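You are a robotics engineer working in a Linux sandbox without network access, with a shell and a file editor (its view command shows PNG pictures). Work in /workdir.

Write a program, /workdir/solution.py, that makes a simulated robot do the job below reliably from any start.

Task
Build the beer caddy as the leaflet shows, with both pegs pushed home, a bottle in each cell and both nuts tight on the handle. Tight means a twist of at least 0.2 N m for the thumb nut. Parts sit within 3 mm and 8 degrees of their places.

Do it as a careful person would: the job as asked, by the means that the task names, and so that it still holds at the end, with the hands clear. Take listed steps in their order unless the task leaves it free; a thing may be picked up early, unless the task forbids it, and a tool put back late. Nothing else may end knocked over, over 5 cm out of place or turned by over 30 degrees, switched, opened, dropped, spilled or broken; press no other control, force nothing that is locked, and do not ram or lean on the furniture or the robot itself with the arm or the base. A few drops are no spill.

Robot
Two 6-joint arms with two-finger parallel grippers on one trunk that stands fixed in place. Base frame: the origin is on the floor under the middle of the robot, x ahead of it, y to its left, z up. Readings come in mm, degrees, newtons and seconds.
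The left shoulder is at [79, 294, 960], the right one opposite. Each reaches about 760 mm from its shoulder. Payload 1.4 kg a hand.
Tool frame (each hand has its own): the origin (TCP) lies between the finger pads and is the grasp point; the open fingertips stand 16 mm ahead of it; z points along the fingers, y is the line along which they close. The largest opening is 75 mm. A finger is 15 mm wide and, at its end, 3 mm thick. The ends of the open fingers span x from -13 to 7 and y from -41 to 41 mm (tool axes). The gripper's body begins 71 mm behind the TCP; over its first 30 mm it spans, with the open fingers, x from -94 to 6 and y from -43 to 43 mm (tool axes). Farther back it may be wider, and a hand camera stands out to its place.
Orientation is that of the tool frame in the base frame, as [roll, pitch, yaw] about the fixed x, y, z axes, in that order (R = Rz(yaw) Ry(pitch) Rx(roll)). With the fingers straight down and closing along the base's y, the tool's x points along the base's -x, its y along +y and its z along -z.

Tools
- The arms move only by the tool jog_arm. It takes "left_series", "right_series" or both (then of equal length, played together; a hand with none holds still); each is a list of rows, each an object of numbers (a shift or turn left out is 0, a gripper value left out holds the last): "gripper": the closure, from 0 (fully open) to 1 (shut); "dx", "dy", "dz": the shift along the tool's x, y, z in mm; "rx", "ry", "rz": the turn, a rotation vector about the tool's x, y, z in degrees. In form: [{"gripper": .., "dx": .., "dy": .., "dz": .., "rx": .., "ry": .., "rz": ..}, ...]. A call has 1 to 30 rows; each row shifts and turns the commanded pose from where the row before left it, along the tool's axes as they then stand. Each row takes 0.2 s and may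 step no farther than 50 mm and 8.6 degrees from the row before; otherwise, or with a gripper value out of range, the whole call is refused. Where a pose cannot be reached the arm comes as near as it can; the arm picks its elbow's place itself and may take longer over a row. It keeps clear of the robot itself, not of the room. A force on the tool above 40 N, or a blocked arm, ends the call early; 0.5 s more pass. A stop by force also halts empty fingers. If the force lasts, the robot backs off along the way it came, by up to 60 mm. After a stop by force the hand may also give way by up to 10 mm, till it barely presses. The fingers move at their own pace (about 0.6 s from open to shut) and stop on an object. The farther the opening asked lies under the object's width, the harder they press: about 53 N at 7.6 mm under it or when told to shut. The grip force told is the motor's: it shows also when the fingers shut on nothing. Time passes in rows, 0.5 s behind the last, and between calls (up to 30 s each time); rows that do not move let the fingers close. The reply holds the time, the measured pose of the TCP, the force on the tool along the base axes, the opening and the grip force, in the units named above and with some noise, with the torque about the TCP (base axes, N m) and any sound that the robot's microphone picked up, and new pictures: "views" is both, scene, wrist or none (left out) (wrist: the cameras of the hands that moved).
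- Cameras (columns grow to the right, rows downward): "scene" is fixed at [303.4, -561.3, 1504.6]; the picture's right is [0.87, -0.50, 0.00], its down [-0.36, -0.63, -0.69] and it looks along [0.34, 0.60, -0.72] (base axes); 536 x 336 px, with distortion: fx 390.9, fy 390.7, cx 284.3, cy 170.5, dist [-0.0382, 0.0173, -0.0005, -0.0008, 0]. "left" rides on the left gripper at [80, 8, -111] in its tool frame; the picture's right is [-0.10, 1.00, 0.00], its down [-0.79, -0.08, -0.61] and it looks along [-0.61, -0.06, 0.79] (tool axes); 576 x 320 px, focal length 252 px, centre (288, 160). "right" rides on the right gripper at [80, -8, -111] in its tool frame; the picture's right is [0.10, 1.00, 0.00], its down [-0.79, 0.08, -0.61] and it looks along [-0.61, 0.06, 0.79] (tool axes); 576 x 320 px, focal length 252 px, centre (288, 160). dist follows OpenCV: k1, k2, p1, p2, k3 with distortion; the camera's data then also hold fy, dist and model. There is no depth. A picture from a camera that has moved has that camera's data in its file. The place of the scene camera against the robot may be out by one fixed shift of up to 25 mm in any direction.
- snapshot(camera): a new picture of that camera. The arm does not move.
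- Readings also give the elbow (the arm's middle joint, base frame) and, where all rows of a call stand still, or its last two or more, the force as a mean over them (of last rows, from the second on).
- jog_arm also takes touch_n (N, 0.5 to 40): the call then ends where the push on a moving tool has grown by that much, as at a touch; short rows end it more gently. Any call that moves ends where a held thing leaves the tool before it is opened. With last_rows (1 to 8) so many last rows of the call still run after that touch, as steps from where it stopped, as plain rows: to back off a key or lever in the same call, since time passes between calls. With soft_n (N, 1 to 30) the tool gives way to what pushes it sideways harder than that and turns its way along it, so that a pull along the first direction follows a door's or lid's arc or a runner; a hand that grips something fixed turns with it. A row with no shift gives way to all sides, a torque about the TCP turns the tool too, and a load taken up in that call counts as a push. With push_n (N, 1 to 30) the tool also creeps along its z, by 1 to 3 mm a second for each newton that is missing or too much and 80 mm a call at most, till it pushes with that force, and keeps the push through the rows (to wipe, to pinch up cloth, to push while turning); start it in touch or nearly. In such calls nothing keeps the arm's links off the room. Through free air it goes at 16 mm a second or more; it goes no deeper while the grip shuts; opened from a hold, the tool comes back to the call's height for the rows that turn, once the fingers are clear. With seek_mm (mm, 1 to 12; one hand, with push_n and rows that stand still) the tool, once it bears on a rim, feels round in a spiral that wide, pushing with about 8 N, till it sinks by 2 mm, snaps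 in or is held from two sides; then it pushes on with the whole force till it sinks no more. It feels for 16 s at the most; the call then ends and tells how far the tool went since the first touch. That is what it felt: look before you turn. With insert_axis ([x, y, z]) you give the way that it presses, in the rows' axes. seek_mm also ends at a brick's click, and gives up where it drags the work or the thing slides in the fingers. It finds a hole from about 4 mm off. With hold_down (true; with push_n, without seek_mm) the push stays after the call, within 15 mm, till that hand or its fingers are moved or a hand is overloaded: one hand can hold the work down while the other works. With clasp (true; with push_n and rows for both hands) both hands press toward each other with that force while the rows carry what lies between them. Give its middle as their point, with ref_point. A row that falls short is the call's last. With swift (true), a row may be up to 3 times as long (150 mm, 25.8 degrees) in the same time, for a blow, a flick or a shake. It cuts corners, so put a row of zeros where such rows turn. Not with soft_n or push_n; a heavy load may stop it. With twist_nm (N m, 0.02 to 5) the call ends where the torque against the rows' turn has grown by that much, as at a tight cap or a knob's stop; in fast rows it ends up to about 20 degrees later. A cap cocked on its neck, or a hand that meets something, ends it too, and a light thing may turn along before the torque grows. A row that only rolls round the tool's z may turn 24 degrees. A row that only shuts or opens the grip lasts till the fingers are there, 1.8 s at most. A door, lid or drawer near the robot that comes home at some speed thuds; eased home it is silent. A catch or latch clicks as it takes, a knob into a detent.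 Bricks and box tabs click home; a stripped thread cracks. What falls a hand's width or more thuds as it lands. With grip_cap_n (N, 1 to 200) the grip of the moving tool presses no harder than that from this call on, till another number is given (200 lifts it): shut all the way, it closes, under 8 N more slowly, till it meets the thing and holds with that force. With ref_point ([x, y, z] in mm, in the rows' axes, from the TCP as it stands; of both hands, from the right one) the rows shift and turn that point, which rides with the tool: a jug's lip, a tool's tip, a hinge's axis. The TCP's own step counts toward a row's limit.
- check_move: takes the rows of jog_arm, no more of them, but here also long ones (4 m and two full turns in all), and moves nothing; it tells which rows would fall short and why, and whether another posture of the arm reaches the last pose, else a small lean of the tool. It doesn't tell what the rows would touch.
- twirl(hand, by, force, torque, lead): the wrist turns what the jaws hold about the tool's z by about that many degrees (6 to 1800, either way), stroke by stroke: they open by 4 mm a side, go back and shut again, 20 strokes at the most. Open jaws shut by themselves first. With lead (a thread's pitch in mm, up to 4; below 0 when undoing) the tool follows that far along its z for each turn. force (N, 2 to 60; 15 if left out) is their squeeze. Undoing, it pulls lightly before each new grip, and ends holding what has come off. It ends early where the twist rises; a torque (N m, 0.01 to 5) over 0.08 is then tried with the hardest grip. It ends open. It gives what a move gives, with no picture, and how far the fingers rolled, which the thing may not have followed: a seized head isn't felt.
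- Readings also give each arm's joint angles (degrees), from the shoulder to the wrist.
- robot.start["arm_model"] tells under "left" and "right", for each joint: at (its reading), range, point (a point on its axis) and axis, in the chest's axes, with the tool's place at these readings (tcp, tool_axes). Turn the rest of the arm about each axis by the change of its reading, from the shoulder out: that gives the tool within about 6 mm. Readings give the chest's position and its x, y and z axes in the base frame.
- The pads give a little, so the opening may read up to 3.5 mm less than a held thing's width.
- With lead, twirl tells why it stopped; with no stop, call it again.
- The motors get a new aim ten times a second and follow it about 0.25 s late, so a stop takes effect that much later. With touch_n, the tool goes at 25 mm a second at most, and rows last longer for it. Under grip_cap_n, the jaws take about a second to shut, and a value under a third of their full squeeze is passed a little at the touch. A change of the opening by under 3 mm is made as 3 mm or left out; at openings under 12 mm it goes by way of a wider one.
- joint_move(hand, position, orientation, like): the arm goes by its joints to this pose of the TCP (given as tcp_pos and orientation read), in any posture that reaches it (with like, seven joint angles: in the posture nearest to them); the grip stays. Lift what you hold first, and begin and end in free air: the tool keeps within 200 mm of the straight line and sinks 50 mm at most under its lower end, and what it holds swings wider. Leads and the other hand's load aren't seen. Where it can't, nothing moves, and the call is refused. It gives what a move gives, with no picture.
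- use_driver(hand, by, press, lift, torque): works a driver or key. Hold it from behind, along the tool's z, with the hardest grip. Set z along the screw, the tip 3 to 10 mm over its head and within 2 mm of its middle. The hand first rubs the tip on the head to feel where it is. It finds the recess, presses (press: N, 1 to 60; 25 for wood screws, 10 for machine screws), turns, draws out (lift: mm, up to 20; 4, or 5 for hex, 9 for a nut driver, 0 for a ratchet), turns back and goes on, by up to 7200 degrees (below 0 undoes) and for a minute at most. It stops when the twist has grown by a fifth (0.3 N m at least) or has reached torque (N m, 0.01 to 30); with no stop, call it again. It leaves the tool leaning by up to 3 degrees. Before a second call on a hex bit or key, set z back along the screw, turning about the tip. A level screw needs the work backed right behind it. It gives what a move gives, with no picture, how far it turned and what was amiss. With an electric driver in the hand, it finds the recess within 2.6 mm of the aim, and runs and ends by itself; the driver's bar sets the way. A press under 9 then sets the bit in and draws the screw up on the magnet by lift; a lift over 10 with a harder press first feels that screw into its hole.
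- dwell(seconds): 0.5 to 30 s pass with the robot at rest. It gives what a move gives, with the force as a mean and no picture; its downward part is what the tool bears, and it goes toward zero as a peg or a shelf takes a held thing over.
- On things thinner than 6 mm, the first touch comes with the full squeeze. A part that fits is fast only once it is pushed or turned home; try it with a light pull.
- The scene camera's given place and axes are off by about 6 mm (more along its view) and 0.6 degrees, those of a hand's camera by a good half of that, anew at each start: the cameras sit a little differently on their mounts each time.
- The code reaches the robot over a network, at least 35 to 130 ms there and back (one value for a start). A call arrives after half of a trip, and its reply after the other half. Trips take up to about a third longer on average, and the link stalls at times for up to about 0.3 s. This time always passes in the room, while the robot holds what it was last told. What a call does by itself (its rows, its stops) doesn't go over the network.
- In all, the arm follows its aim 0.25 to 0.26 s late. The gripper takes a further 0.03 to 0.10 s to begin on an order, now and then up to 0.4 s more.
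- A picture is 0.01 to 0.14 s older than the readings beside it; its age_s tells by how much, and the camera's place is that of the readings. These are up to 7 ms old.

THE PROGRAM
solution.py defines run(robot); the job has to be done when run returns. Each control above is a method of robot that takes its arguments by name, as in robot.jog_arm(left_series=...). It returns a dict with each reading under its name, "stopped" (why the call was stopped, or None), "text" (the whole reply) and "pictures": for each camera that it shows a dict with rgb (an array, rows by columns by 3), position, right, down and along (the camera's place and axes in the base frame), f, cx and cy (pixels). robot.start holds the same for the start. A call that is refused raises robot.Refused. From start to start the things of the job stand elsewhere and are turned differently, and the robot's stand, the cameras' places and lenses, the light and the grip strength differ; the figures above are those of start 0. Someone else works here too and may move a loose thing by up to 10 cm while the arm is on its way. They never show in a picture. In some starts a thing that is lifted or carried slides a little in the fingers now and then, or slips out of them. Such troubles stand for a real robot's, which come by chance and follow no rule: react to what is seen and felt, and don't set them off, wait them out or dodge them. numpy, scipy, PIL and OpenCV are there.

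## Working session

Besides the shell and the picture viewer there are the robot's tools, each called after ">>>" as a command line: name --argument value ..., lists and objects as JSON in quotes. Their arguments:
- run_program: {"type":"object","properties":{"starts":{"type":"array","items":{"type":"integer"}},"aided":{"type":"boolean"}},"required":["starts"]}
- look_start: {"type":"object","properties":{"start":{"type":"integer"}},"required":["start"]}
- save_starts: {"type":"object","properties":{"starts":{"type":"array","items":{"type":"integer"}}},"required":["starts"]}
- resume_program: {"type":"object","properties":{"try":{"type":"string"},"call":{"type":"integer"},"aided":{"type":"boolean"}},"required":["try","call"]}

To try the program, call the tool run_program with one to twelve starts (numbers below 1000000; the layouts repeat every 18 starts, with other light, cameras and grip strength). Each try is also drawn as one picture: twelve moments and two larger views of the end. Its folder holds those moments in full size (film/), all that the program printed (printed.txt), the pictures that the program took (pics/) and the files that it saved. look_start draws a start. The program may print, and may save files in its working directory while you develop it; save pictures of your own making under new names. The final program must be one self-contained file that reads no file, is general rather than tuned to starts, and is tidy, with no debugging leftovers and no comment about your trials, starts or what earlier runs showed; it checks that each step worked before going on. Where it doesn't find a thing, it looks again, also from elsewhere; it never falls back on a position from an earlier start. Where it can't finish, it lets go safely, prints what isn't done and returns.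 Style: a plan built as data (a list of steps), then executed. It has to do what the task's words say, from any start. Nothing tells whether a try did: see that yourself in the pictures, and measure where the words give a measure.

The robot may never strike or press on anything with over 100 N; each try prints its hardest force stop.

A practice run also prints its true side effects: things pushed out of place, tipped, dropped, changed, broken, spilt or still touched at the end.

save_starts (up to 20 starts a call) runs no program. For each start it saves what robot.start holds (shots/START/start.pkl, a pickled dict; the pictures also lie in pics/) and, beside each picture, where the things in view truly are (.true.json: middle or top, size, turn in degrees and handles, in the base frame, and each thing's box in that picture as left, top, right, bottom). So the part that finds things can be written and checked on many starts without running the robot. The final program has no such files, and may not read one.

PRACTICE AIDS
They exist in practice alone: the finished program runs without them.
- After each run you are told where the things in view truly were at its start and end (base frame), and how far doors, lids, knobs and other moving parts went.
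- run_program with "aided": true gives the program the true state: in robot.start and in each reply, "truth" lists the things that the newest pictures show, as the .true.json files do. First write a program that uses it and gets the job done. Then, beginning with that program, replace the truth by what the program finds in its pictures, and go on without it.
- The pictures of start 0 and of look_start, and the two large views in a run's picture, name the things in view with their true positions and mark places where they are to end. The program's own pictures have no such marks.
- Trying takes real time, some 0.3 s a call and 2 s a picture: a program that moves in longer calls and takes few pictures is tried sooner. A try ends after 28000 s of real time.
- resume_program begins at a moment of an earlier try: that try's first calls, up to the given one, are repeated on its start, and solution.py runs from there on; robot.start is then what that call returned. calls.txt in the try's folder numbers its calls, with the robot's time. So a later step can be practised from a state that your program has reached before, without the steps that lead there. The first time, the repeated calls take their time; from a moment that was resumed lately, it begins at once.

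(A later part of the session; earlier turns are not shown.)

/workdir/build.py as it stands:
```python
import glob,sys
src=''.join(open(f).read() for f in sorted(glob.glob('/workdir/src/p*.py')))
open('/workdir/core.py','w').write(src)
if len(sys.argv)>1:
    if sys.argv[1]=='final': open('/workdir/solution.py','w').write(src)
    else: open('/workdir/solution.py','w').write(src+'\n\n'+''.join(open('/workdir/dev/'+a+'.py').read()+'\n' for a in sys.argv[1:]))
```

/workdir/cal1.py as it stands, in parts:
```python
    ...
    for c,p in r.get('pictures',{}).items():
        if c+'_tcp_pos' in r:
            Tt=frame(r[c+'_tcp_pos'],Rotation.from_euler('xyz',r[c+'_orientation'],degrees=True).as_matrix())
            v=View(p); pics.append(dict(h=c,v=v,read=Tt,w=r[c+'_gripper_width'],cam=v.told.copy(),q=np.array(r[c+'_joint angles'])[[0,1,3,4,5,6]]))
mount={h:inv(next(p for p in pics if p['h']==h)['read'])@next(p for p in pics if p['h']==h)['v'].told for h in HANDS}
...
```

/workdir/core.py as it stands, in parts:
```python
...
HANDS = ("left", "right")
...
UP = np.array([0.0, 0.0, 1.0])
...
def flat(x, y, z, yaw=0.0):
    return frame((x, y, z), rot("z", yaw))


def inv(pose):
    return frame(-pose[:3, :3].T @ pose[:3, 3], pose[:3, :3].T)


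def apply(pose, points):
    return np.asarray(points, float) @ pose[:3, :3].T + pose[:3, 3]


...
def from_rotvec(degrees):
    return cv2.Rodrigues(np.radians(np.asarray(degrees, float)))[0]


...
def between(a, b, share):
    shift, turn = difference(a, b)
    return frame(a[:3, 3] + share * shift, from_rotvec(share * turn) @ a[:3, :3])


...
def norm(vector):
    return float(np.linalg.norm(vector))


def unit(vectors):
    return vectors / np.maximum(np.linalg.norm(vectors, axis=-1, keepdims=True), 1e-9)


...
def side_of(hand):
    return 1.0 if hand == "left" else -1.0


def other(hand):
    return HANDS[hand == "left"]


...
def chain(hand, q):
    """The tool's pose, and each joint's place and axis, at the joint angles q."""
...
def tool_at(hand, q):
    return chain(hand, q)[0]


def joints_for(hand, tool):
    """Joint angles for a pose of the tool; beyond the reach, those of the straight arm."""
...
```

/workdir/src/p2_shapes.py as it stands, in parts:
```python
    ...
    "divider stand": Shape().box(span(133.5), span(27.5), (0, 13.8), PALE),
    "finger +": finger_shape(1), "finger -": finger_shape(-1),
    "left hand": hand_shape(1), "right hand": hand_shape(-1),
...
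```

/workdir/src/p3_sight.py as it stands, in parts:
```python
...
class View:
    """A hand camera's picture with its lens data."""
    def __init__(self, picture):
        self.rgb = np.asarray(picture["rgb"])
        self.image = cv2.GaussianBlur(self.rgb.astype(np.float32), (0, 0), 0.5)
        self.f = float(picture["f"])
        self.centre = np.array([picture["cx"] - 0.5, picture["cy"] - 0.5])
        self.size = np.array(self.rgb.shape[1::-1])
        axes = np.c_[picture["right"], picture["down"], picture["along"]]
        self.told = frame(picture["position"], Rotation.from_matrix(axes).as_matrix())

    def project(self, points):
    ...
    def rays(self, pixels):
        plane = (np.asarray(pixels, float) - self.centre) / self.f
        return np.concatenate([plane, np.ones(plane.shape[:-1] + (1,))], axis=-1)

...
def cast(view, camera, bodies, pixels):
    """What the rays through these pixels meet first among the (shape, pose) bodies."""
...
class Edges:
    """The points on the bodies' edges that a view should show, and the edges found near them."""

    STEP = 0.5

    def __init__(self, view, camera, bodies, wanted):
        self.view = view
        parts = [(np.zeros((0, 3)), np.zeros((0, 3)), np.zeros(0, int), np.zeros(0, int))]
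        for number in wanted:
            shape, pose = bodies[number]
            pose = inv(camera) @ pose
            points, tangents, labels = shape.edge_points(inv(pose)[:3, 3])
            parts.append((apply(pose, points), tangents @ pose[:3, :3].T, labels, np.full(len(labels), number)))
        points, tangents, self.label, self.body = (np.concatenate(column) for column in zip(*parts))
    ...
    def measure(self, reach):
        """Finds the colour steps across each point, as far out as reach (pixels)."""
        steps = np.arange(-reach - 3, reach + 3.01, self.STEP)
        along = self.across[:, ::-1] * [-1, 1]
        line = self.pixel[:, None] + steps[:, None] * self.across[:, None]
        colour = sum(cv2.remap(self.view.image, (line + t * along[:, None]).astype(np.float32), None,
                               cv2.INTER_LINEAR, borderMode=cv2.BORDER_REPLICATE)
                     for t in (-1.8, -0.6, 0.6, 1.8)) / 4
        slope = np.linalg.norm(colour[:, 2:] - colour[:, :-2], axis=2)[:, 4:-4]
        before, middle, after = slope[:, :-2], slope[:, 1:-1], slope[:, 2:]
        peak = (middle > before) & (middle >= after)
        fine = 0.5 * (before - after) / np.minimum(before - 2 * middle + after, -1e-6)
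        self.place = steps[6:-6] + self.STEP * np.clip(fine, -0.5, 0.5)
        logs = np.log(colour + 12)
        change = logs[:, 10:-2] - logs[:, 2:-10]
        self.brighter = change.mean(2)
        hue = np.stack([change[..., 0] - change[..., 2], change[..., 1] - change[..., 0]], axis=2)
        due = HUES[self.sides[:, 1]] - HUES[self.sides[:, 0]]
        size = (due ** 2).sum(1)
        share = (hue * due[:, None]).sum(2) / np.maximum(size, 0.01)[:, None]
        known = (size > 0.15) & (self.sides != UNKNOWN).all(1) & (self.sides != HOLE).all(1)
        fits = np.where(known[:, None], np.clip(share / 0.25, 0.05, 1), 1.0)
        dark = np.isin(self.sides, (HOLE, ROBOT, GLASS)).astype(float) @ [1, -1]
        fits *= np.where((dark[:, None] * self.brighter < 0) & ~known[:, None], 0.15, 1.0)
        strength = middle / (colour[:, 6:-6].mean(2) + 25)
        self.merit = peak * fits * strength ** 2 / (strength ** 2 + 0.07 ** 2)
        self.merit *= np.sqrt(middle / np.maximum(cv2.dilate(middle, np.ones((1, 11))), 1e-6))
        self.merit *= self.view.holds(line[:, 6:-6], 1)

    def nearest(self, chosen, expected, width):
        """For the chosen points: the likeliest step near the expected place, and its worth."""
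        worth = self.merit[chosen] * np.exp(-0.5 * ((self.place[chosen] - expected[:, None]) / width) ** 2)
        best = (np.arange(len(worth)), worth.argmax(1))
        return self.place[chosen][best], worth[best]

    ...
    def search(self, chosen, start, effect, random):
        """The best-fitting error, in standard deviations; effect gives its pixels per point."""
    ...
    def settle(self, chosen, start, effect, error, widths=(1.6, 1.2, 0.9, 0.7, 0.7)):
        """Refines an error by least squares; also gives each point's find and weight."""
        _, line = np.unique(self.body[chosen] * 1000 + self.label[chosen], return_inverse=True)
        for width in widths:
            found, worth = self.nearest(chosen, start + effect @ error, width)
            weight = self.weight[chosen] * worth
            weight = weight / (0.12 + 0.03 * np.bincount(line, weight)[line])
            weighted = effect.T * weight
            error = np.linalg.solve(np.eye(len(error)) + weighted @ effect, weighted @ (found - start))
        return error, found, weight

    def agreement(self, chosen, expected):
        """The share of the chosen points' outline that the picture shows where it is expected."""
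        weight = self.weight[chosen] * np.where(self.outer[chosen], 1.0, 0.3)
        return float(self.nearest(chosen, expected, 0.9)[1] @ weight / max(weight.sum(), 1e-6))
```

```bash
cd /workdir && cat > src/p4_world.py <<'EOF'


# ---------------------------------------------------------------- what is known, and how well

FLEX = np.array([1.3, 1.3, 1.3, 0.25, 0.25, 0.25])
EXACT = np.zeros(6)


def spread(x, y=None, z=0.1, tilt=0.1, yaw=0.1):
    return np.array([x, x if y is None else y, z, tilt, tilt, yaw])


def carried(jacobian, lever):
    """The errors of a frame's origin, taken to a point that is fixed to the frame."""
    return np.vstack([jacobian[:3] + np.radians(np.cross(jacobian[3:].T, lever)).T, jacobian[3:]])


def camera_mount(hand):
    place = np.array([80.0, 8.0 * side_of(hand), -111.5])
    along = unit([0, 0, -7.9] - place)
    right = unit(np.cross(along, UP))
    return frame(place, np.c_[right, np.cross(along, right), along])


class Thing:
    """A body or frame; its pose is kept relative to its parent (a thing, a hand's name or None)."""

    def __init__(self, kind, pose, parent, slot):
        self.kind, self.pose, self.parent, self.slot = kind, pose, parent, slot
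        self.shape = SHAPES.get(kind)
        self.misses = 0
        self.seat = None


class World:
    """A Kalman filter over the arms' hidden errors and the poses of all things."""

    def __init__(self):
        self.cov = np.zeros((0, 0))
        self.random = np.random.default_rng(1)
        self.frames, self.things = [], []
        self.joints, self.opening, self.offsets, self.offset_slot = {}, {}, {}, {}
        self.flex, self.tool, self.camera, self.fingers = {}, {}, {}, {}
        for hand in HANDS:
            self.offsets[hand], self.offset_slot[hand] = np.zeros(6), self.grow([1.2, 1.5, 1.5, 2, 2, 2])
            self.flex[hand] = self.frame("flex", frame(), hand, FLEX)
            self.tool[hand] = self.frame("tool", frame(), self.flex[hand], spread(2.5, z=2.5, tilt=1.5, yaw=1.5))
            self.camera[hand] = self.frame("camera", camera_mount(hand), self.tool[hand],
                                           spread(3, z=3, tilt=0.4, yaw=0.4))
            self.fingers[hand] = [self.frame(kind, frame(), self.tool[hand], spread(0.1, 0.25))
                                  for kind in ("finger +", "finger -")]

    def grow(self, deviations):
        self.cov = np.pad(self.cov, (0, 6))
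        self.cov[-6:, -6:] = np.diag(np.square(deviations))
        return slice(len(self.cov) - 6, len(self.cov))

    def frame(self, kind, pose, parent, deviations):
        self.frames.append(Thing(kind, pose, parent, self.grow(deviations)))
        return self.frames[-1]

    def add(self, kind, pose, deviations, parent=None):
        self.things.append(self.frame(kind, pose, parent, deviations))
        return self.things[-1]

    def all(self, kind):
        return [thing for thing in self.things if thing.kind == kind]

    def held(self, hand):
        return next((thing for thing in self.things if thing.parent is self.tool[hand]), None)

    def snapshot(self):
        return (self.cov.copy(), dict(self.offsets), list(self.things), [(f, f.pose) for f in self.frames])

    def restore(self, snapshot):
        cov, offsets, things, frames = snapshot
        self.cov, self.offsets, self.things = cov.copy(), dict(offsets), list(things)
        self.frames = [thing for thing, _ in frames]
        for thing, pose in frames:
            thing.pose = pose

    def pose(self, thing):
        if thing is None:
            return frame()
        if thing in HANDS:
            return tool_at(thing, self.joints[thing] + self.offsets[thing])
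        return self.pose(thing.parent) @ thing.pose

    def locate(self, thing):
        """A thing's pose in the base frame, and how the state's errors shift and turn it."""
        jacobian = np.zeros((6, len(self.cov)))
        if thing is None:
            return frame(), jacobian
        if thing in HANDS:
            tool, places, axes = chain(thing, self.joints[thing] + self.offsets[thing])
            jacobian[:, self.offset_slot[thing]] = np.c_[np.radians(np.cross(axes, tool[:3, 3] - places)), axes].T
            return tool, jacobian
        parent, jacobian = self.locate(thing.parent)
        jacobian = carried(jacobian, parent[:3, :3] @ thing.pose[:3, 3])
        jacobian[:3, thing.slot.start:thing.slot.start + 3] += parent[:3, :3]
        jacobian[3:, thing.slot.start + 3:thing.slot.stop] += parent[:3, :3]
        return parent @ thing.pose, jacobian

    def relative(self, thing, base):
        """How the state's errors move a thing against another one, along the base frame's axes."""
        (pose, own), (there, common) = self.locate(thing), self.locate(base)
        return own - carried(common, pose[:3, 3] - there[:3, 3])

    def doubt(self, thing, base, point=(0, 0, 0)):
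        """Covariance of a thing's point, and of its turn, against another thing."""
        jacobian = carried(self.relative(thing, base), self.pose(thing)[:3, :3] @ point)
        return jacobian @ self.cov @ jacobian.T

    def correct(self, error):
        for hand in HANDS:
            self.offsets[hand] = self.offsets[hand] + error[self.offset_slot[hand]]
        for thing in self.frames:
            step = error[thing.slot]
            thing.pose = frame(thing.pose[:3, 3] + step[:3], from_rotvec(step[3:]) @ thing.pose[:3, :3])

    def loosen(self, thing, deviations, axes=None):
        """Adds doubt to a thing's pose, along the given axes or else the base frame's."""
        to_parent = self.pose(thing.parent)[:3, :3].T @ (np.eye(3) if axes is None else axes)
        root = np.kron(np.eye(2), to_parent) * deviations
        self.cov[thing.slot, thing.slot] += root @ root.T

    def tie(self, thing, jacobian):
        """Makes a thing's error follow from the state's errors as the jacobian tells."""
        rows = jacobian @ self.cov
        self.cov[thing.slot], self.cov[:, thing.slot] = rows, rows.T
        self.cov[thing.slot, thing.slot] = rows @ jacobian.T

    def attach(self, thing, parent):
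        """From now on the thing moves with this parent."""
        jacobian, there = self.relative(thing, parent), self.pose(parent)
        thing.pose, thing.parent = inv(there) @ self.pose(thing), parent
        self.tie(thing, np.kron(np.eye(2), there[:3, :3].T) @ jacobian)

    def put(self, thing, parent, pose, deviations):
        """Forgets what was known of a thing; its doubt is given along the parent's axes."""
        thing.pose, thing.parent, thing.misses = pose, parent, 0
        self.cov[thing.slot], self.cov[:, thing.slot] = 0, 0
        self.cov[thing.slot, thing.slot] = np.diag(np.square(deviations))

    def read(self, reply):
        """Takes in the arms' readings; the further an arm went, the less is known of its flex."""
        for hand in HANDS:
            turn = Rotation.from_euler("xyz", reply[hand + "_orientation"], degrees=True).as_matrix()
            joints = joints_for(hand, frame(reply[hand + "_tcp_pos"], turn))
            kept = np.exp(-norm(joints - self.joints.get(hand, joints)) / 90)
            self.joints[hand], self.opening[hand] = joints, reply[hand + "_gripper_width"]
            flex = self.flex[hand]
            flex.pose = between(frame(), flex.pose, kept)
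            self.cov[flex.slot] *= kept
            self.cov[:, flex.slot] *= kept
            self.cov[flex.slot, flex.slot] += np.diag((1 - kept ** 2) * FLEX ** 2)
            for finger, way in zip(self.fingers[hand], (1, -1)):
                finger.pose = frame((0, way * self.opening[hand] / 2, 0))

    def tool_for(self, hand, joints):
        """Where the tool truly is when the joints read so."""
        return tool_at(hand, joints + self.offsets[hand]) @ self.flex[hand].pose @ self.tool[hand].pose

    def joints_to(self, hand, tool):
        return joints_for(hand, tool @ inv(self.flex[hand].pose @ self.tool[hand].pose)) - self.offsets[hand]

    def bodies(self, viewer, joints=None):
        """All that a hand's camera may see, as things and as (shape, pose) bodies."""
        tools = {hand: self.pose(self.tool[hand]) for hand in HANDS}
        things = self.things + self.fingers["left"] + self.fingers["right"]
        bodies = [(thing.shape, self.pose(thing)) for thing in things]
        bodies += [(SHAPES[hand + " hand"], tools[hand]) for hand in HANDS]
        hand = other(viewer)
        bodies.append((SHAPES[hand + " camera"], tools[hand]))
        _, places, axes = chain(hand, self.joints[hand] + self.offsets[hand])
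        for start, end in zip(places[1:4], places[2:5]):
            along = unit(end - start)
            axes_of_link = np.c_[along, axes[1], np.cross(along, axes[1])]
            bodies.append((SHAPES["link"], frame(end - 105 * along, axes_of_link)))
        return things, bodies

    def fit(self, hand, view, group, least=0.45):
        """Matches a group of things to a view and learns from those that agree with it.

        Gives, for each thing in view, the agreement and the amount of outline that it rests on."""
        relative = np.vstack([self.relative(thing, self.camera[hand]) for thing in group])
        values, ways = np.linalg.eigh(relative @ self.cov @ relative.T)
        ways, sizes = ways[:, values > 1e-5], np.sqrt(values[values > 1e-5])
        gain, root = self.cov @ relative.T @ (ways / sizes), (ways * sizes).reshape(len(group), 6, -1)
        before, error = self.snapshot(), np.zeros(len(sizes))
        for turn in range(3):
            things, bodies = self.bodies(hand)
            numbers = [things.index(thing) for thing in group]
            edges = Edges(view, self.pose(self.camera[hand]), bodies, numbers)
            if edges.weight.sum() < 2:
                self.restore(before)
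                return {}
            effect = np.zeros((len(edges.body), len(sizes)))
            for number, block in zip(numbers, root):
                own = edges.body == number
                lever = edges.point[own] - bodies[number][1][:3, 3]
                effect[own] = np.c_[edges.pull[own], np.radians(np.cross(lever, edges.pull[own]))] @ block
            chosen, start = np.arange(len(effect)), -effect @ error
            reach = np.clip(3 * np.percentile(np.linalg.norm(effect, axis=1), 85), 4, 45)
            edges.measure(int(reach if turn == 0 else min(reach, 7)))
            if turn == 0:
                error = edges.search(chosen, start, effect, self.random)
            error, _ = edges.settle(chosen, start, effect, error)
            expected = start + effect @ error
            self.restore(before)
            if np.percentile(np.abs(expected), 90) < 1.5 or turn == 2:
                break
            self.correct(gain @ error)
        scores, trusted = {}, np.zeros(len(effect), bool)
        for thing, number in zip(group, numbers):
            own = edges.body == number
            if edges.weight[own].sum() >= 2:
                scores[thing] = edges.agreement(own, expected[own]), float(edges.weight[own].sum())
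                trusted |= own & (scores[thing][0] >= least)
        if trusted.any():
            effect = effect[trusted]
            error, weight = edges.settle(chosen[trusted], start[trusted], effect, error, (0.9, 0.7))
            left = np.linalg.inv(np.eye(len(error)) + (effect.T * weight) @ effect)
            self.correct(gain @ error)
            self.cov -= gain @ (np.eye(len(error)) - left) @ gain.T
            self.cov = (self.cov + self.cov.T) / 2
        return scores
EOF
python3 - <<'EOF'
import re
s=open('/workdir/src/p3_sight.py').read()
s=s.replace('''        axes = np.c_[picture["right"], picture["down"], picture["along"]]
        self.told = frame(picture["position"], Rotation.from_matrix(axes).as_matrix())
''','')
s=s.replace('''        self.place = steps[6:-6] + self.STEP * np.clip(fine, -0.5, 0.5)
        logs = np.log(colour + 12)
        change = logs[:, 10:-2] - logs[:, 2:-10]
        self.brighter = change.mean(2)
''','''        logs = np.log(colour + 12)
        change = logs[:, 10:-2] - logs[:, 2:-10]
        brighter = change.mean(2)
        self.place = steps[6:-6] + self.STEP * np.clip(fine, -0.5, 0.5) + self.GLOW * np.tanh(brighter)
''').replace('self.brighter','brighter').replace('''    STEP = 0.5
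''','''    STEP = 0.5
    GLOW = 0.28  # pixels by which a bright face spreads over a dark one
''').replace('also gives each point\'s find and weight','also gives each point\'s weight').replace('return error, found, weight','return error, weight')
open('/workdir/src/p3_sight.py','w').write(s)
EOF
python3 build.py
cat > tr.py <<'EOF'
from core import *
import json,glob,pickle
np.set_printoptions(precision=2,suppress=True,linewidth=200)
NAME={'caddy floor':'floor','locking peg':'peg','side slat':'slat','handle bar':'handle','stubby bottle':'bottle','thumb nut':'nut'}
def truth(s):
    out={}
    for f in glob.glob(f'/workdir/shots/{s%18}/pics/*.true.json'):
        for t in json.load(open(f))['things']: out[(t['name'],tuple(t['centre']))]=t
    res=[]
    for t in out.values():
        n=NAME.get(t['name'],t['name']); c=np.array(t['centre'],float); z=t['foot_top_z'][0]
        res.append((n,flat(c[0],c[1],z if n!='peg' else 749,t['yaw'])))
        if n=='forked divider': res+=[('slat rack',flat(c[0]-52,c[1],740)),('board rack',flat(c[0]+131,c[1]+20,740))]
        if n=='notched divider': res.append(('divider stand',flat(c[0],c[1],740)))
    return res
def draw(w,hand,view,s=1.5,only=None):
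    things,bodies=w.bodies(hand)
    E=Edges(view,w.pose(w.camera[hand]),bodies,[i for i,t in enumerate(things) if only is None or t in only])
    im=cv2.resize(view.rgb[:,:,::-1].copy(),None,fx=s,fy=s,interpolation=cv2.INTER_CUBIC)
    if len(E.pixel):
        E.measure(3); ch=np.arange(len(E.pixel)); wt=E.nearest(ch,ch*0.,0.9)[1]
        for p,x in zip(E.pixel,wt):
            cv2.circle(im,tuple(np.round(((p+0.5)*s-0.5)*8).astype(int)),7,(0,0,255) if x<0.3 else (0,255,0),-1,cv2.LINE_AA,3)
    return np.ascontiguousarray(im[::-1,::-1])
def sheet(ims,cols,out):
    ims=list(ims)
    while len(ims)%cols: ims.append(ims[0]*0)
    cv2.imwrite(out,np.vstack([np.hstack(ims[j:j+cols]) for j in range(0,len(ims),cols)]))
EOF
cat > t1.py <<'EOF'
from tr import *
import time
stats=[];ims=[]
for s in range(18):
    r=pickle.load(open(f'shots/{s}/start.pkl','rb')); w=World(); w.read(r)
    for n,T in truth(s): w.add(n,T,spread(0.4,yaw=0.4))
    for h in HANDS:
        v=View(r['pictures'][h]); t=time.time()
        f=w.fit(h,v,w.fingers[h],0.3); sc=w.fit(h,v,w.things)
        print(s,h[0],'%.2f'%(time.time()-t),[round(a,2) for a,b in f.values()],(inv(camera_mount(h))@w.camera[h].pose)[:3,3],' '.join(f'{k.kind[:4]}:{a:.2f}/{b:.0f}' for k,(a,b) in sc.items()))
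        if h=='left' and s<6: ims.append(draw(w,h,v,1.1))
        things,bodies=w.bodies(h); yy,xx=np.mgrid[0:320,0:576]; px=np.c_[xx.ravel(),yy.ravel()].astype(float)
        H=cast(v,w.pose(w.camera[h]),bodies,px); stats.append((s,h,v.rgb,H.material.reshape(320,576),H.owner.reshape(320,576),[t.kind for t in things],apply(w.pose(w.camera[h]),v.rays(px)*H.depth[:,None]).reshape(320,576,3).astype(np.float32),truth(s)))
pickle.dump(stats,open('/tmp/stats.pkl','wb')); sheet(ims,3,'v/a.png')
EOF
OMP_NUM_THREADS=1 python3 t1.py | cut -c1-230
```

```text
0 l 0.28 [0.56, 0.5] [-1.16 -0.44 -6.16] floo:0.64/114 peg:0.76/20 slat:0.81/49 end :0.90/5 peg:0.11/30 slat:0.66/31 notc:0.84/10 divi:0.70/32 fork:0.83/24 slat:0.80/52 boar:0.17/15 hand:0.86/84 bott:0.37/68 bott:0.53/25 bott:0.48
0 r 0.26 [0.51, 0.91] [ 0.73 -2.81 -3.78] floo:0.80/70 end :0.83/27 peg:0.73/16 slat:0.73/27 end :0.80/35 peg:0.34/27 slat:0.80/42 notc:0.91/27 divi:0.66/29 fork:0.77/14 slat:0.82/52 boar:0.38/12 hand:0.93/73 bott:0.81/21 nut:0.66
1 l 0.30 [0.65, 0.67] [-1.51 -0.57  1.45] floo:0.88/61 peg:0.70/17 slat:0.75/46 end :0.84/28 peg:0.14/19 slat:0.72/35 notc:0.83/12 divi:0.76/21 fork:0.86/13 slat:0.77/65 boar:0.46/12 hand:0.92/56 bott:0.86/43 bott:0.72/68 bott:0.7
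1 r 0.24 [0.88, 0.97] [-3.64 -5.32 -1.32] floo:0.96/39 peg:0.78/7 end :0.94/9 peg:0.04/6 notc:0.92/7 divi:0.87/13 boar:0.79/16 hand:0.95/26 bott:0.81/85 bott:0.81/15 nut:0.66/15
2 l 0.27 [0.53, 0.65] [-0.25 -3.39 -1.73] floo:0.83/103 end :0.74/32 peg:0.70/25 slat:0.81/47 end :0.88/28 peg:0.07/17 slat:0.81/43 fork:0.90/36 slat:0.88/28 boar:0.47/26 hand:0.94/93 bott:0.75/55 bott:0.80/8 bott:0.75/70 bott:0.9
2 r 0.22 [0.78, 0.74] [ 4.42 -1.52 -6.31] floo:0.83/117 peg:0.70/10 end :0.90/17 peg:0.26/18 notc:0.84/14 divi:0.78/11 slat:0.83/12 boar:0.65/17 hand:0.87/65 bott:0.33/15 bott:0.83/6 bott:0.82/32 nut:0.55/13
3 l 0.26 [0.56, 0.58] [-0.61 -2.59  2.4 ] floo:0.86/124 end :0.90/2 peg:0.74/18 slat:0.84/39 end :0.86/45 peg:0.11/18 slat:0.85/38 notc:0.88/17 divi:0.85/33 fork:0.89/32 slat:0.87/50 boar:0.41/11 hand:0.85/82 bott:0.62/6 bott:0.76
3 r 0.22 [0.73, 0.77] [ 0.9  -2.26  2.68] floo:0.90/105 end :0.80/53 peg:0.77/21 slat:0.89/16 end :0.77/69 peg:0.24/21 slat:0.89/25 notc:0.90/45 divi:0.56/35 fork:0.91/36 slat:0.79/39 boar:0.58/23 hand:0.86/87 bott:0.85/34 bott:0.
4 l 0.27 [0.81, 0.56] [-4.19 -4.69 -2.16] floo:0.87/179 end :0.75/72 peg:0.75/31 slat:0.81/43 end :0.83/15 peg:0.07/28 slat:0.73/56 notc:0.81/10 divi:0.76/31 fork:0.86/43 slat:0.85/23 boar:0.66/13 hand:0.85/7 bott:0.73/56 bott:0.7
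4 r 0.21 [0.88, 0.94] [ 3.89 -0.26  3.81] floo:0.81/48 peg:0.05/19 notc:0.88/42 divi:0.76/40 hand:0.86/74 bott:0.82/17 bott:0.83/24 bott:0.80/77 nut:0.71/15
5 l 0.27 [0.7, 0.83] [-4.95 -0.69 -1.18] floo:0.90/132 end :0.88/24 peg:0.78/9 end :0.88/52 slat:0.82/50 fork:0.83/44 slat:0.95/26 boar:0.64/41 hand:0.93/110 bott:0.82/79 bott:0.71/26 bott:0.85/54 bott:0.95/3 nut:0.73/15
5 r 0.22 [0.9, 0.88] [ 0.39 -1.2  -0.96] floo:0.82/63 peg:0.76/23 peg:0.25/31 notc:0.87/47 divi:0.89/43 hand:0.94/33 bott:0.89/31 bott:0.78/78 bott:0.81/70
6 l 0.23 [0.59, 0.62] [ 1.67  1.93 -6.12] floo:0.70/52 peg:0.76/12 slat:0.86/35 end :0.93/4 peg:0.10/16 slat:0.65/28 notc:0.90/11 divi:0.81/20 fork:0.90/10 slat:0.93/62 boar:0.29/4 hand:0.96/38 bott:0.80/58 bott:0.79/60 nut:0.83/1
6 r 0.25 [0.89, 0.82] [ 0.53 -2.16 -5.59] floo:0.90/96 end :0.83/45 peg:0.79/14 slat:0.89/39 end :0.84/28 slat:0.83/43 notc:0.92/35 divi:0.79/32 fork:0.80/13 slat:0.85/54 boar:0.58/7 hand:0.96/61 bott:0.89/4 bott:0.91/8 bott:0.79/
7 l 0.20 [0.74, 0.41] [-1.49 -2.07 -3.75] floo:0.91/126 end :0.76/77 peg:0.79/29 slat:0.73/13 end :0.68/10 peg:0.07/33 slat:0.76/53 notc:0.94/5 divi:0.83/22 fork:0.85/42 slat:0.90/22 boar:0.87/10 hand:0.82/44 bott:0.53/75 bott:0.7
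7 r 0.22 [0.82, 0.85] [-0.71 -2.11 -4.43] floo:0.83/101 end :0.58/22 peg:0.70/25 slat:0.86/11 end :0.82/58 peg:0.30/20 slat:0.89/21 notc:0.90/41 divi:0.55/15 fork:0.93/21 slat:0.76/24 boar:0.49/23 hand:0.83/34 bott:0.66/82 bott:0.
8 l 0.21 [0.76, 0.5] [-0.66  1.54  0.5 ] floo:0.85/158 end :0.83/16 peg:0.75/20 slat:0.77/53 end :0.93/7 peg:0.12/23 slat:0.79/48 notc:0.91/8 divi:0.71/24 fork:0.88/36 slat:0.76/63 boar:0.46/12 hand:0.90/80 bott:0.69/24 bott:0.75/
8 r 0.22 [0.87, 0.88] [-2.25 -2.67  1.  ] floo:0.84/107 end :0.72/49 peg:0.79/21 slat:0.91/20 end :0.81/43 peg:0.32/24 slat:0.84/29 notc:0.89/38 divi:0.61/15 fork:0.89/36 slat:0.78/37 boar:0.39/17 hand:0.88/62 bott:0.68/15 bott:0.
9 l 0.25 [0.64, 0.65] [-1.78  1.19 -2.32] floo:0.83/32 peg:0.74/18 slat:0.71/44 end :0.52/14 peg:0.06/19 slat:0.79/30 notc:0.85/9 divi:0.69/17 fork:0.88/24 slat:0.81/54 boar:0.34/29 hand:0.87/46 bott:0.70/68 bott:0.64/21 bott:0.69
9 r 0.16 [0.89, 0.95] [-0.75  0.28  1.16] floo:0.92/87 peg:0.74/21 notc:0.90/13 divi:0.85/15 hand:0.94/24 bott:0.90/18 bott:0.90/4 nut:0.75/18
10 l 0.21 [0.53, 0.6] [-1.17  2.94  3.1 ] floo:0.93/115 end :0.93/5 peg:0.79/19 slat:0.81/47 end :0.89/44 slat:0.85/44 notc:0.91/8 divi:0.80/21 fork:0.87/37 slat:0.90/59 boar:0.34/14 hand:0.83/55 bott:0.76/60 bott:0.75/72 bott:0.7
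10 r 0.21 [0.77, 0.77] [ 2.42 -0.86  0.35] floo:0.80/118 end :0.73/23 peg:0.80/25 slat:0.81/13 end :0.86/72 peg:0.19/22 slat:0.91/21 notc:0.84/48 divi:0.62/41 fork:0.91/29 slat:0.76/38 boar:0.42/27 hand:0.90/96 bott:0.79/34 bott:0
11 l 0.20 [0.61, 0.82] [ 0.13 -0.06  1.62] floo:0.81/49 end :0.89/46 peg:0.80/23 slat:0.89/40 end :0.93/29 peg:0.15/22 slat:0.71/28 notc:0.96/5 divi:0.76/18 fork:0.91/35 slat:0.81/45 boar:0.56/20 hand:0.88/44 bott:0.77/61 bott:0.8
11 r 0.21 [0.81, 0.77] [ 4.01 -2.48  2.49] floo:0.91/97 end :0.91/42 peg:0.84/21 slat:0.75/39 end :0.87/2 peg:0.20/26 slat:0.85/38 notc:0.91/44 divi:0.71/36 fork:0.77/11 slat:0.82/49 hand:0.93/31 bott:0.76/57 bott:0.74/7 nut:0.78/
12 l 0.20 [0.36, 0.7] [-0.48 -1.72  0.06] floo:0.86/72 end :0.91/4 peg:0.78/15 slat:0.82/44 end :0.89/45 peg:0.14/22 slat:0.83/42 notc:0.74/16 divi:0.66/31 fork:0.88/33 slat:0.89/51 boar:0.29/11 hand:0.77/88 bott:0.60/35 bott:0.66
12 r 0.14 [0.74, 0.93] [-0.34 -0.94 -5.74] floo:0.85/63 peg:0.70/22 peg:0.01/13 notc:0.77/29 divi:0.71/28 bott:0.70/84 bott:0.72/65
13 l 0.20 [0.84, 0.6] [-4.29  2.78  1.77] floo:0.81/72 end :0.88/9 peg:0.82/25 slat:0.83/49 end :0.89/35 peg:0.09/22 slat:0.85/47 divi:0.90/11 fork:0.93/35 slat:0.85/39 boar:0.60/22 hand:0.86/45 bott:0.79/39 bott:0.83/20 bott:0.72
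13 r 0.21 [0.81, 0.91] [-0.79 -3.98 -0.11] floo:0.80/55 end :0.89/70 peg:0.75/28 slat:0.77/26 end :0.78/48 peg:0.13/16 slat:0.79/38 notc:0.85/53 divi:0.63/45 fork:0.87/36 slat:0.67/42 boar:0.47/20 hand:0.92/91 bott:0.83/35 bott:0.
14 l 0.18 [0.75, 0.45] [ 0.97 -1.23  3.74] floo:0.97/101 end :0.83/12 peg:0.78/26 slat:0.73/49 end :0.88/44 peg:0.12/26 slat:0.85/54 fork:0.86/46 slat:0.96/38 boar:0.50/14 hand:0.92/72 bott:0.85/75 bott:0.88/14 nut:0.77/13 nut:0.6
14 r 0.14 [0.69, 0.89] [ 0.69  0.94 -8.42] floo:0.83/111 peg:0.76/11 peg:0.10/19 notc:0.88/37 divi:0.70/37 bott:0.81/18 bott:0.80/62 bott:0.84/18
15 l 0.19 [0.72, 0.72] [-1.56  0.15 -5.02] floo:0.83/117 end :0.86/59 slat:0.86/45 end :0.85/76 peg:0.02/7 slat:0.83/42 fork:0.90/40 slat:0.90/30 boar:0.65/18 hand:0.83/62 bott:0.86/54 bott:0.75/42 bott:0.76/55 bott:0.67/66 nut:0.
15 r 0.21 [0.78, 0.91] [0.52 1.26 1.41] floo:0.97/92 end :0.75/51 peg:0.82/23 slat:0.90/19 end :0.73/46 peg:0.20/27 slat:0.89/28 notc:0.92/50 divi:0.83/43 fork:0.90/39 slat:0.72/43 boar:0.48/20 hand:0.93/87 bott:0.80/32 bott:0.68/
16 l 0.20 [0.57, 0.68] [-3.2  -0.64 -0.01] floo:0.79/90 end :0.85/63 peg:0.77/17 slat:0.87/41 end :0.84/41 peg:0.06/20 slat:0.82/38 divi:0.87/13 fork:0.92/36 slat:0.86/33 boar:0.59/19 hand:0.92/78 bott:0.82/55 bott:0.79/40 bott:0.
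16 r 0.13 [0.77, 0.87] [-0.65 -3.21  1.21] floo:0.83/56 peg:0.71/17 peg:0.13/24 notc:0.83/45 divi:0.76/40 bott:0.81/43 bott:0.73/8 bott:0.78/76 nut:0.49/8
17 l 0.19 [0.54, 0.76] [-0.2  -1.11  1.33] floo:0.93/121 end :0.84/7 peg:0.78/23 slat:0.83/47 end :0.78/47 peg:0.10/27 slat:0.85/44 divi:0.73/4 fork:0.86/38 slat:0.87/41 boar:0.50/24 hand:0.88/69 bott:0.80/31 bott:0.76/56 bott:0.8
17 r 0.14 [0.82, 0.92] [ 4.25 -0.42 -8.53] floo:0.83/53 peg:0.73/20 peg:0.09/25 notc:0.89/41 divi:0.86/35 hand:0.93/9 bott:0.90/47 bott:0.83/9 bott:0.79/79 bott:0.86/24 nut:0.79/22
```

View /workdir/v/a.png

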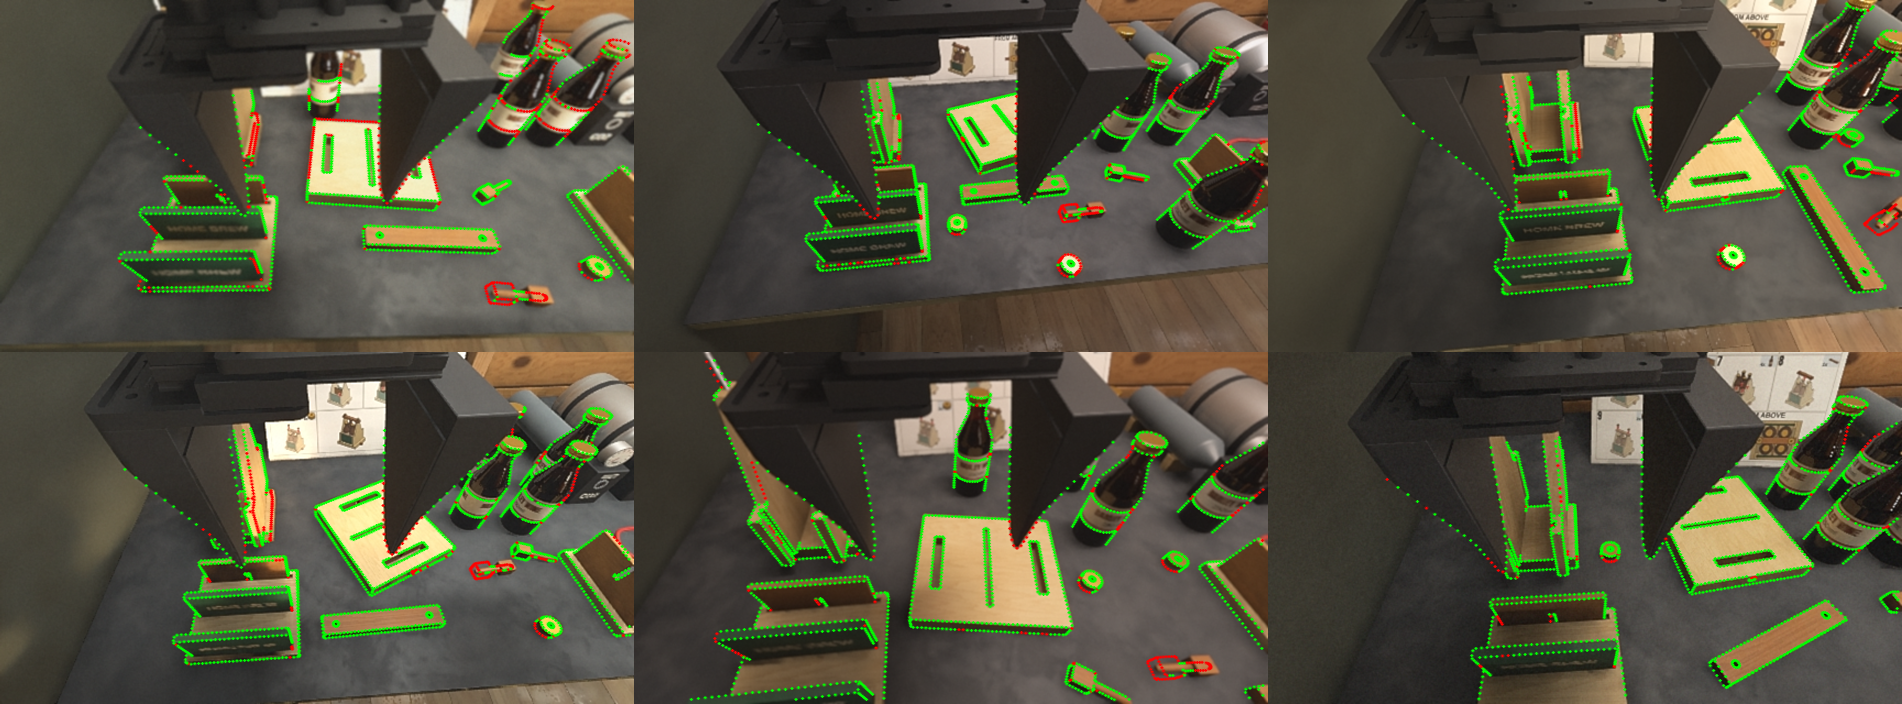

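```bash
cd /workdir && cat > t2.py <<'EOF'
from tr import *
ims=[]
for s,h in((3,'left'),(4,'left'),(8,'left'),(0,'right')):
    r=pickle.load(open(f'shots/{s}/start.pkl','rb')); w=World(); w.read(r)
    for n,T in truth(s): w.add(n,T,spread(0.4,yaw=0.4))
    v=View(r['pictures'][h]); w.fit(h,v,w.fingers[h],0.3); w.fit(h,v,w.things)
    v.rgb=(255*(v.rgb/255.)**0.5).astype(np.uint8)
    ims.append(draw(w,h,v,3,w.fingers[h])[60:660,300:1250])
sheet(ims,2,'v/a.png')
stats=pickle.load(open('/tmp/stats.pkl','rb'))
import collections
A=collections.defaultdict(list)
for s,h,rgb,mat,own,kinds,P,tr in stats:
    c=[T for n,T in tr if n=='forked divider'][0][:3,3]; X0,Y0=c[0]+131,c[1]-50
    L=np.log(cv2.GaussianBlur(rgb.astype(np.float32),(0,0),0.8)+8)
    bench=(mat==GREY)&(P[...,0]>X0-280)&(P[...,0]<X0+170)&(P[...,1]>Y0-500)&(P[...,1]<Y0+300)
    b=np.median(L[bench],0); allm=np.median(L.reshape(-1,3),0)
    F=L-b; feat=np.stack([F[...,0]-F[...,2],F[...,1]-F[...,0],F.mean(2)],-1)
    A['wb'].append(np.array([[b[0]-b[2],b[1]-b[0],b.mean()]])); A['wbdiff'].append(np.array([[allm[0]-allm[2]-b[0]+b[2],allm[1]-allm[0]-b[1]+b[0],allm.mean()-b.mean()]]))
    A['bench'].append(feat[cv2.erode(bench.astype(np.uint8),np.ones((7,7)))>0][::20])
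    for i,k in enumerate(kinds):
        for m in np.unique(mat[own==i]):
            e=cv2.erode(((own==i)&(mat==m)).astype(np.uint8),np.ones((4,4)))>0
            if k!='peg' and 'fing' not in k: A[k,int(m)].append(feat[e])
for k,v in A.items():
    v=np.vstack(v)
    if len(v)>30: print(str(k).ljust(24),len(v),*[np.percentile(v[:,j],[2,10,50,90,98]) for j in range(3)])
EOF
OMP_NUM_THREADS=1 python3 t2.py
```

```text
wb                       36 [-0.06 -0.    0.07  0.14  0.18] [-0.09 -0.07 -0.03  0.01  0.03] [4.25 4.27 4.4  4.62 4.7 ]
wbdiff                   36 [0.03 0.03 0.11 0.16 0.25] [-0.1  -0.06 -0.02  0.    0.  ] [-0.33 -0.26 -0.11  0.01  0.03]
bench                    64443 [-0.05 -0.03 -0.01  0.01  0.06] [-0.02 -0.01  0.01  0.02  0.03] [-0.56 -0.38  0.01  0.19  0.28]
('floor', 1)             136195 [0.17 0.27 0.43 0.51 0.56] [-0.2  -0.17 -0.13 -0.04  0.01] [-0.38 -0.01  0.8   0.95  1.02]
('floor', 7)             4258 [0.42 0.46 0.61 0.79 0.88] [-0.35 -0.31 -0.22 -0.16 -0.14] [-0.61 -0.44 -0.08  0.32  0.42]
('end board', 1)         102099 [0.46 0.5  0.56 0.62 0.73] [-0.27 -0.23 -0.2  -0.18 -0.16] [-0.26  0.08  0.33  0.56  0.76]
('slat', 3)              97042 [-0.13 -0.1  -0.01  0.16  0.26] [-0.04  0.02  0.2   0.31  0.35] [-0.92 -0.8  -0.55 -0.13  0.07]
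('notched divider', 2)   52398 [0.59 0.64 0.72 0.79 0.84] [-0.35 -0.34 -0.32 -0.28 -0.25] [-0.44 -0.36 -0.24  0.12  0.63]
('divider stand', 1)     21308 [0.34 0.37 0.43 0.49 0.55] [-0.2  -0.17 -0.15 -0.12 -0.1 ] [-0.35 -0.26  0.39  0.63  0.78]
('forked divider', 2)    36184 [0.37 0.49 0.65 0.78 0.9 ] [-0.38 -0.34 -0.3  -0.25 -0.21] [-0.9  -0.72 -0.48  0.16  0.39]
('slat rack', 1)         77027 [0.26 0.34 0.4  0.45 0.5 ] [-0.18 -0.16 -0.13 -0.11 -0.08] [-0.66 -0.35  0.1   0.49  0.66]
('board rack', 1)        16571 [0.29 0.41 0.5  0.55 0.68] [-0.26 -0.21 -0.18 -0.15 -0.13] [-0.77 -0.62  0.09  0.54  0.7 ]
('handle', 2)            51584 [0.5  0.58 0.69 0.81 0.87] [-0.38 -0.36 -0.32 -0.28 -0.25] [-0.7  -0.26  0.34  0.47  0.52]
('handle', 7)            36 [0.56 0.71 0.9  1.1  1.21] [-0.53 -0.51 -0.42 -0.37 -0.35] [-1.34 -1.22 -0.98 -0.63 -0.44]
('bottle', 4)            21217 [0.38 0.64 0.92 1.08 1.17] [-0.39 -0.32 -0.26 -0.13 -0.03] [-0.56 -0.36  0.15  0.73  1.01]
('bottle', 6)            141039 [-0.07 -0.02  0.14  0.35  0.48] [-0.32 -0.2  -0.1  -0.    0.02] [-1.13 -1.03 -0.83 -0.38  0.08]
('bottle', 9)            41030 [0.14 0.18 0.26 0.44 0.56] [-0.29 -0.21 -0.1  -0.06 -0.04] [-0.46 -0.21  0.24  0.57  0.76]
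('nut', 4)               7093 [0.17 0.3  0.77 0.95 1.01] [-0.26 -0.23 -0.17 -0.03  0.04] [-0.72 -0.6   0.46  0.96  1.18]
('end board', 5)         249 [-0.02 -0.01  0.01  0.04  0.09] [-0.04 -0.01  0.    0.01  0.02] [0.15 0.31 0.7  0.93 0.98]
```

View /workdir/v/a.png

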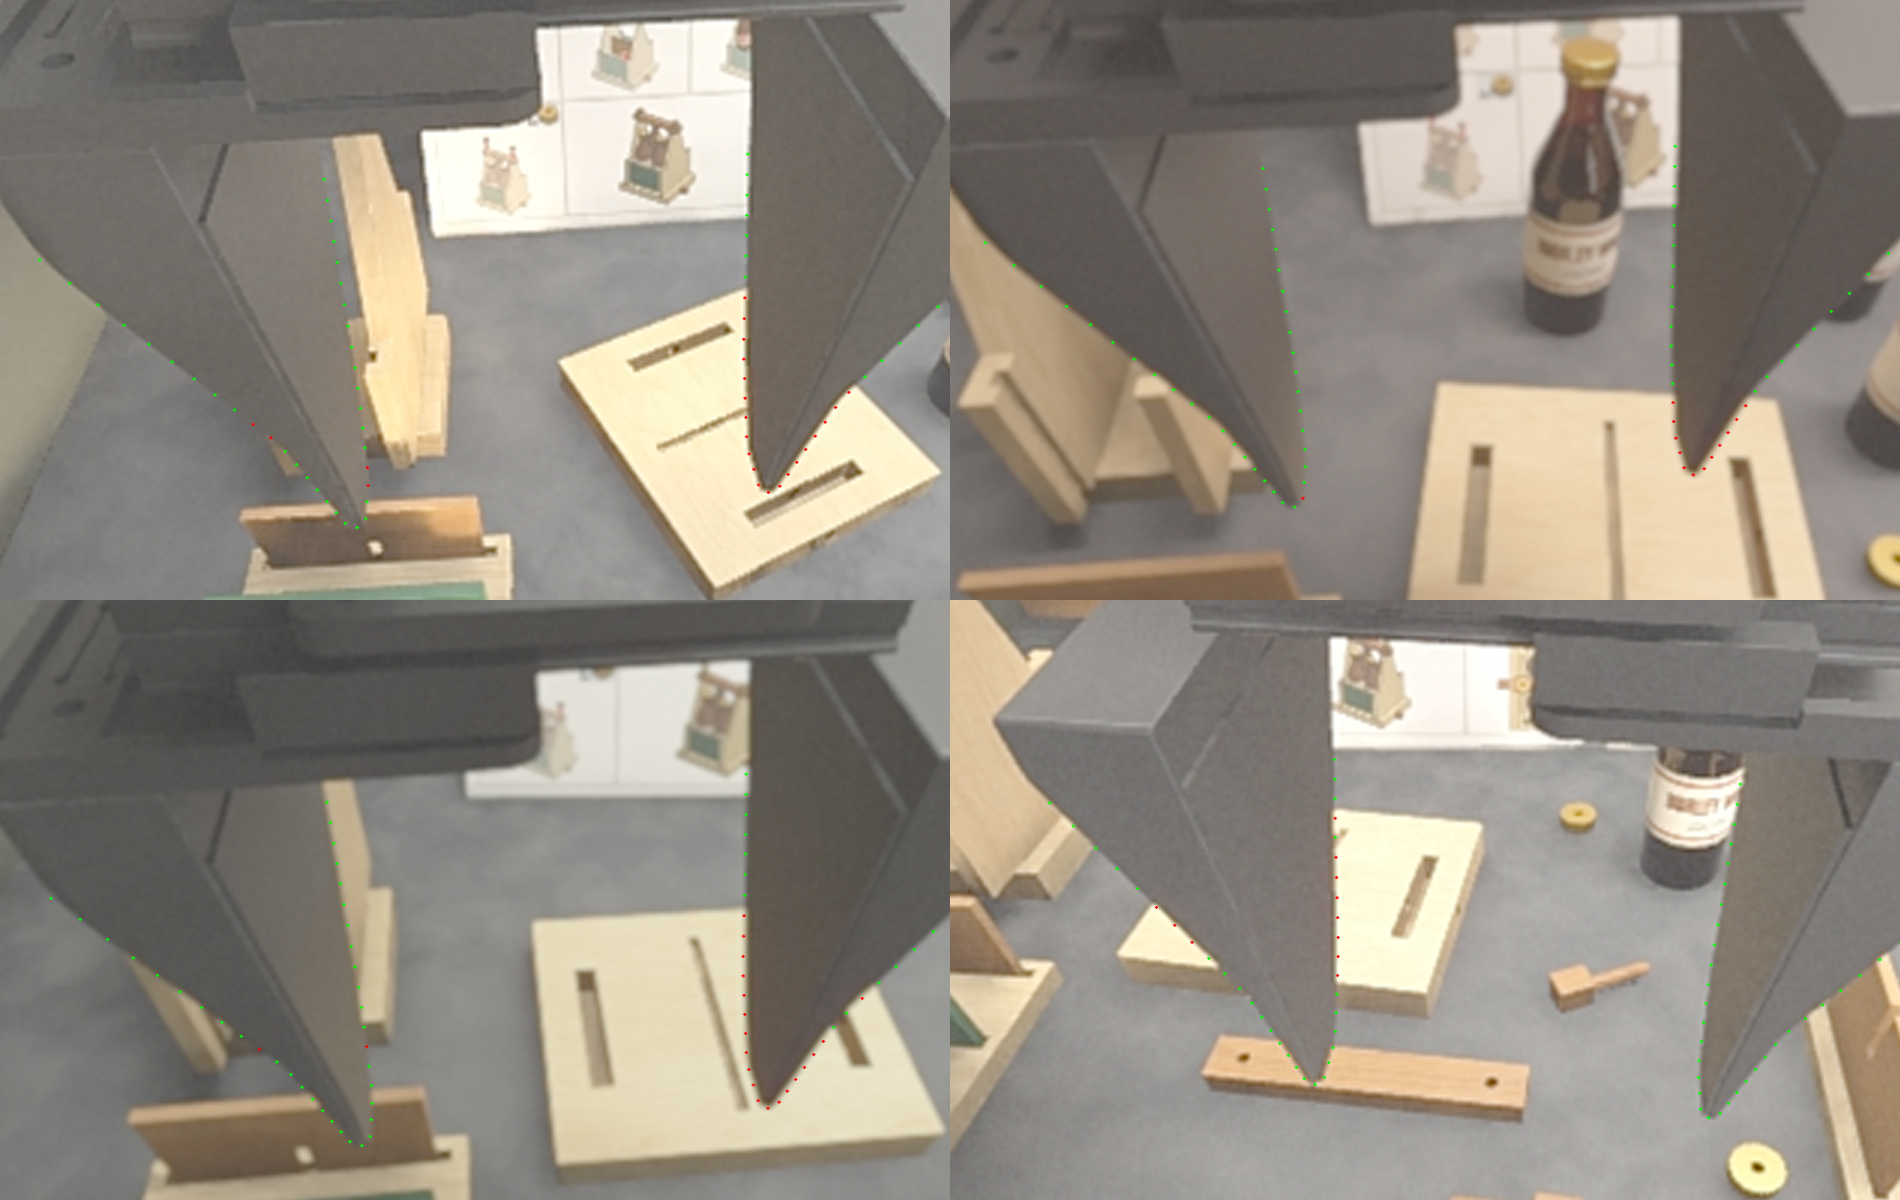

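```bash
cd /workdir && cat > t3.py <<'EOF'
from tr import *
import core
Edges.GLOW=0
out=[]
for s in range(0,18):
  r=pickle.load(open(f'shots/{s}/start.pkl','rb')); row=[]
  for gam in(1,1.6,2.2):
    w=World(); w.read(r)
    for n,T in truth(s):
        if n not in('peg','bottle','nut','board rack'): w.add(n,T,spread(0.4,yaw=0.4))
    h='left'; v=View(r['pictures'][h]); v.image=cv2.GaussianBlur((255*(v.rgb/255.)**gam).astype(np.float32)*(1+(gam-1)*1.0),(0,0),0.5)
    w.fit(h,v,w.things)
    things,bodies=w.bodies(h); E=Edges(v,w.pose(w.camera[h]),bodies,range(len(w.things))); E.measure(3); ch=np.arange(len(E.pixel))
    f,worth=E.nearest(ch,ch*0.,1.0); wt=worth*E.weight
    g=cv2.GaussianBlur(v.rgb.astype(np.float32),(0,0),0.5).mean(2)
    a,b=[cv2.remap(g,(E.pixel+k*E.across)[None].astype(np.float32),None,cv2.INTER_LINEAR)[0] for k in(-2,2)]
    x=np.tanh(np.log((b+12)/(a+12))); k=(wt*x*f).sum()/(wt*x*x).sum()
    row+=[k,np.sqrt((wt*f*f).sum()/wt.sum()),np.sqrt((wt*(f-k*x)**2).sum()/wt.sum())]
  out.append(row); print(s,np.array(row))
print(np.mean(out,0),np.std(out,0))
EOF
OMP_NUM_THREADS=1 python3 t3.py
```

```text
0 [-0.56  0.38  0.27 -0.31  0.29  0.26 -0.1   0.27  0.26]
1 [-0.28  0.33  0.29 -0.15  0.3   0.29 -0.04  0.3   0.29]
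2 [-0.31  0.27  0.22 -0.19  0.24  0.21 -0.08  0.23  0.22]
3 [-0.26  0.28  0.25 -0.16  0.26  0.24 -0.09  0.26  0.25]
4 [-0.33  0.34  0.3  -0.12  0.3   0.29  0.05  0.3   0.3 ]
5 [-0.29  0.27  0.22 -0.16  0.24  0.23 -0.07  0.23  0.23]
6 [-0.12  0.27  0.27 -0.07  0.29  0.29 -0.04  0.29  0.29]
7 [-0.19  0.32  0.31 -0.05  0.3   0.3   0.06  0.31  0.3 ]
8 [-0.37  0.34  0.28 -0.18  0.29  0.27 -0.03  0.27  0.27]
9 [-0.53  0.36  0.27 -0.28  0.3   0.27 -0.09  0.28  0.27]
10 [-0.2   0.27  0.25 -0.09  0.28  0.27 -0.02  0.28  0.28]
11 [-0.21  0.25  0.22 -0.14  0.24  0.23 -0.08  0.25  0.24]
12 [-0.28  0.29  0.25 -0.13  0.26  0.25 -0.01  0.26  0.26]
13 [-0.18  0.24  0.22 -0.13  0.24  0.23 -0.08  0.24  0.24]
14 [-0.11  0.27  0.26 -0.08  0.27  0.27 -0.05  0.27  0.27]
15 [-0.27  0.3   0.26 -0.16  0.27  0.26 -0.07  0.27  0.27]
16 [-0.23  0.27  0.23 -0.12  0.25  0.24 -0.04  0.25  0.25]
17 [-0.32  0.3   0.24 -0.18  0.25  0.23 -0.07  0.23  0.23]
[-0.28  0.3   0.26 -0.15  0.27  0.26 -0.05  0.27  0.26] [0.12 0.04 0.03 0.06 0.02 0.03 0.05 0.02 0.02]
```

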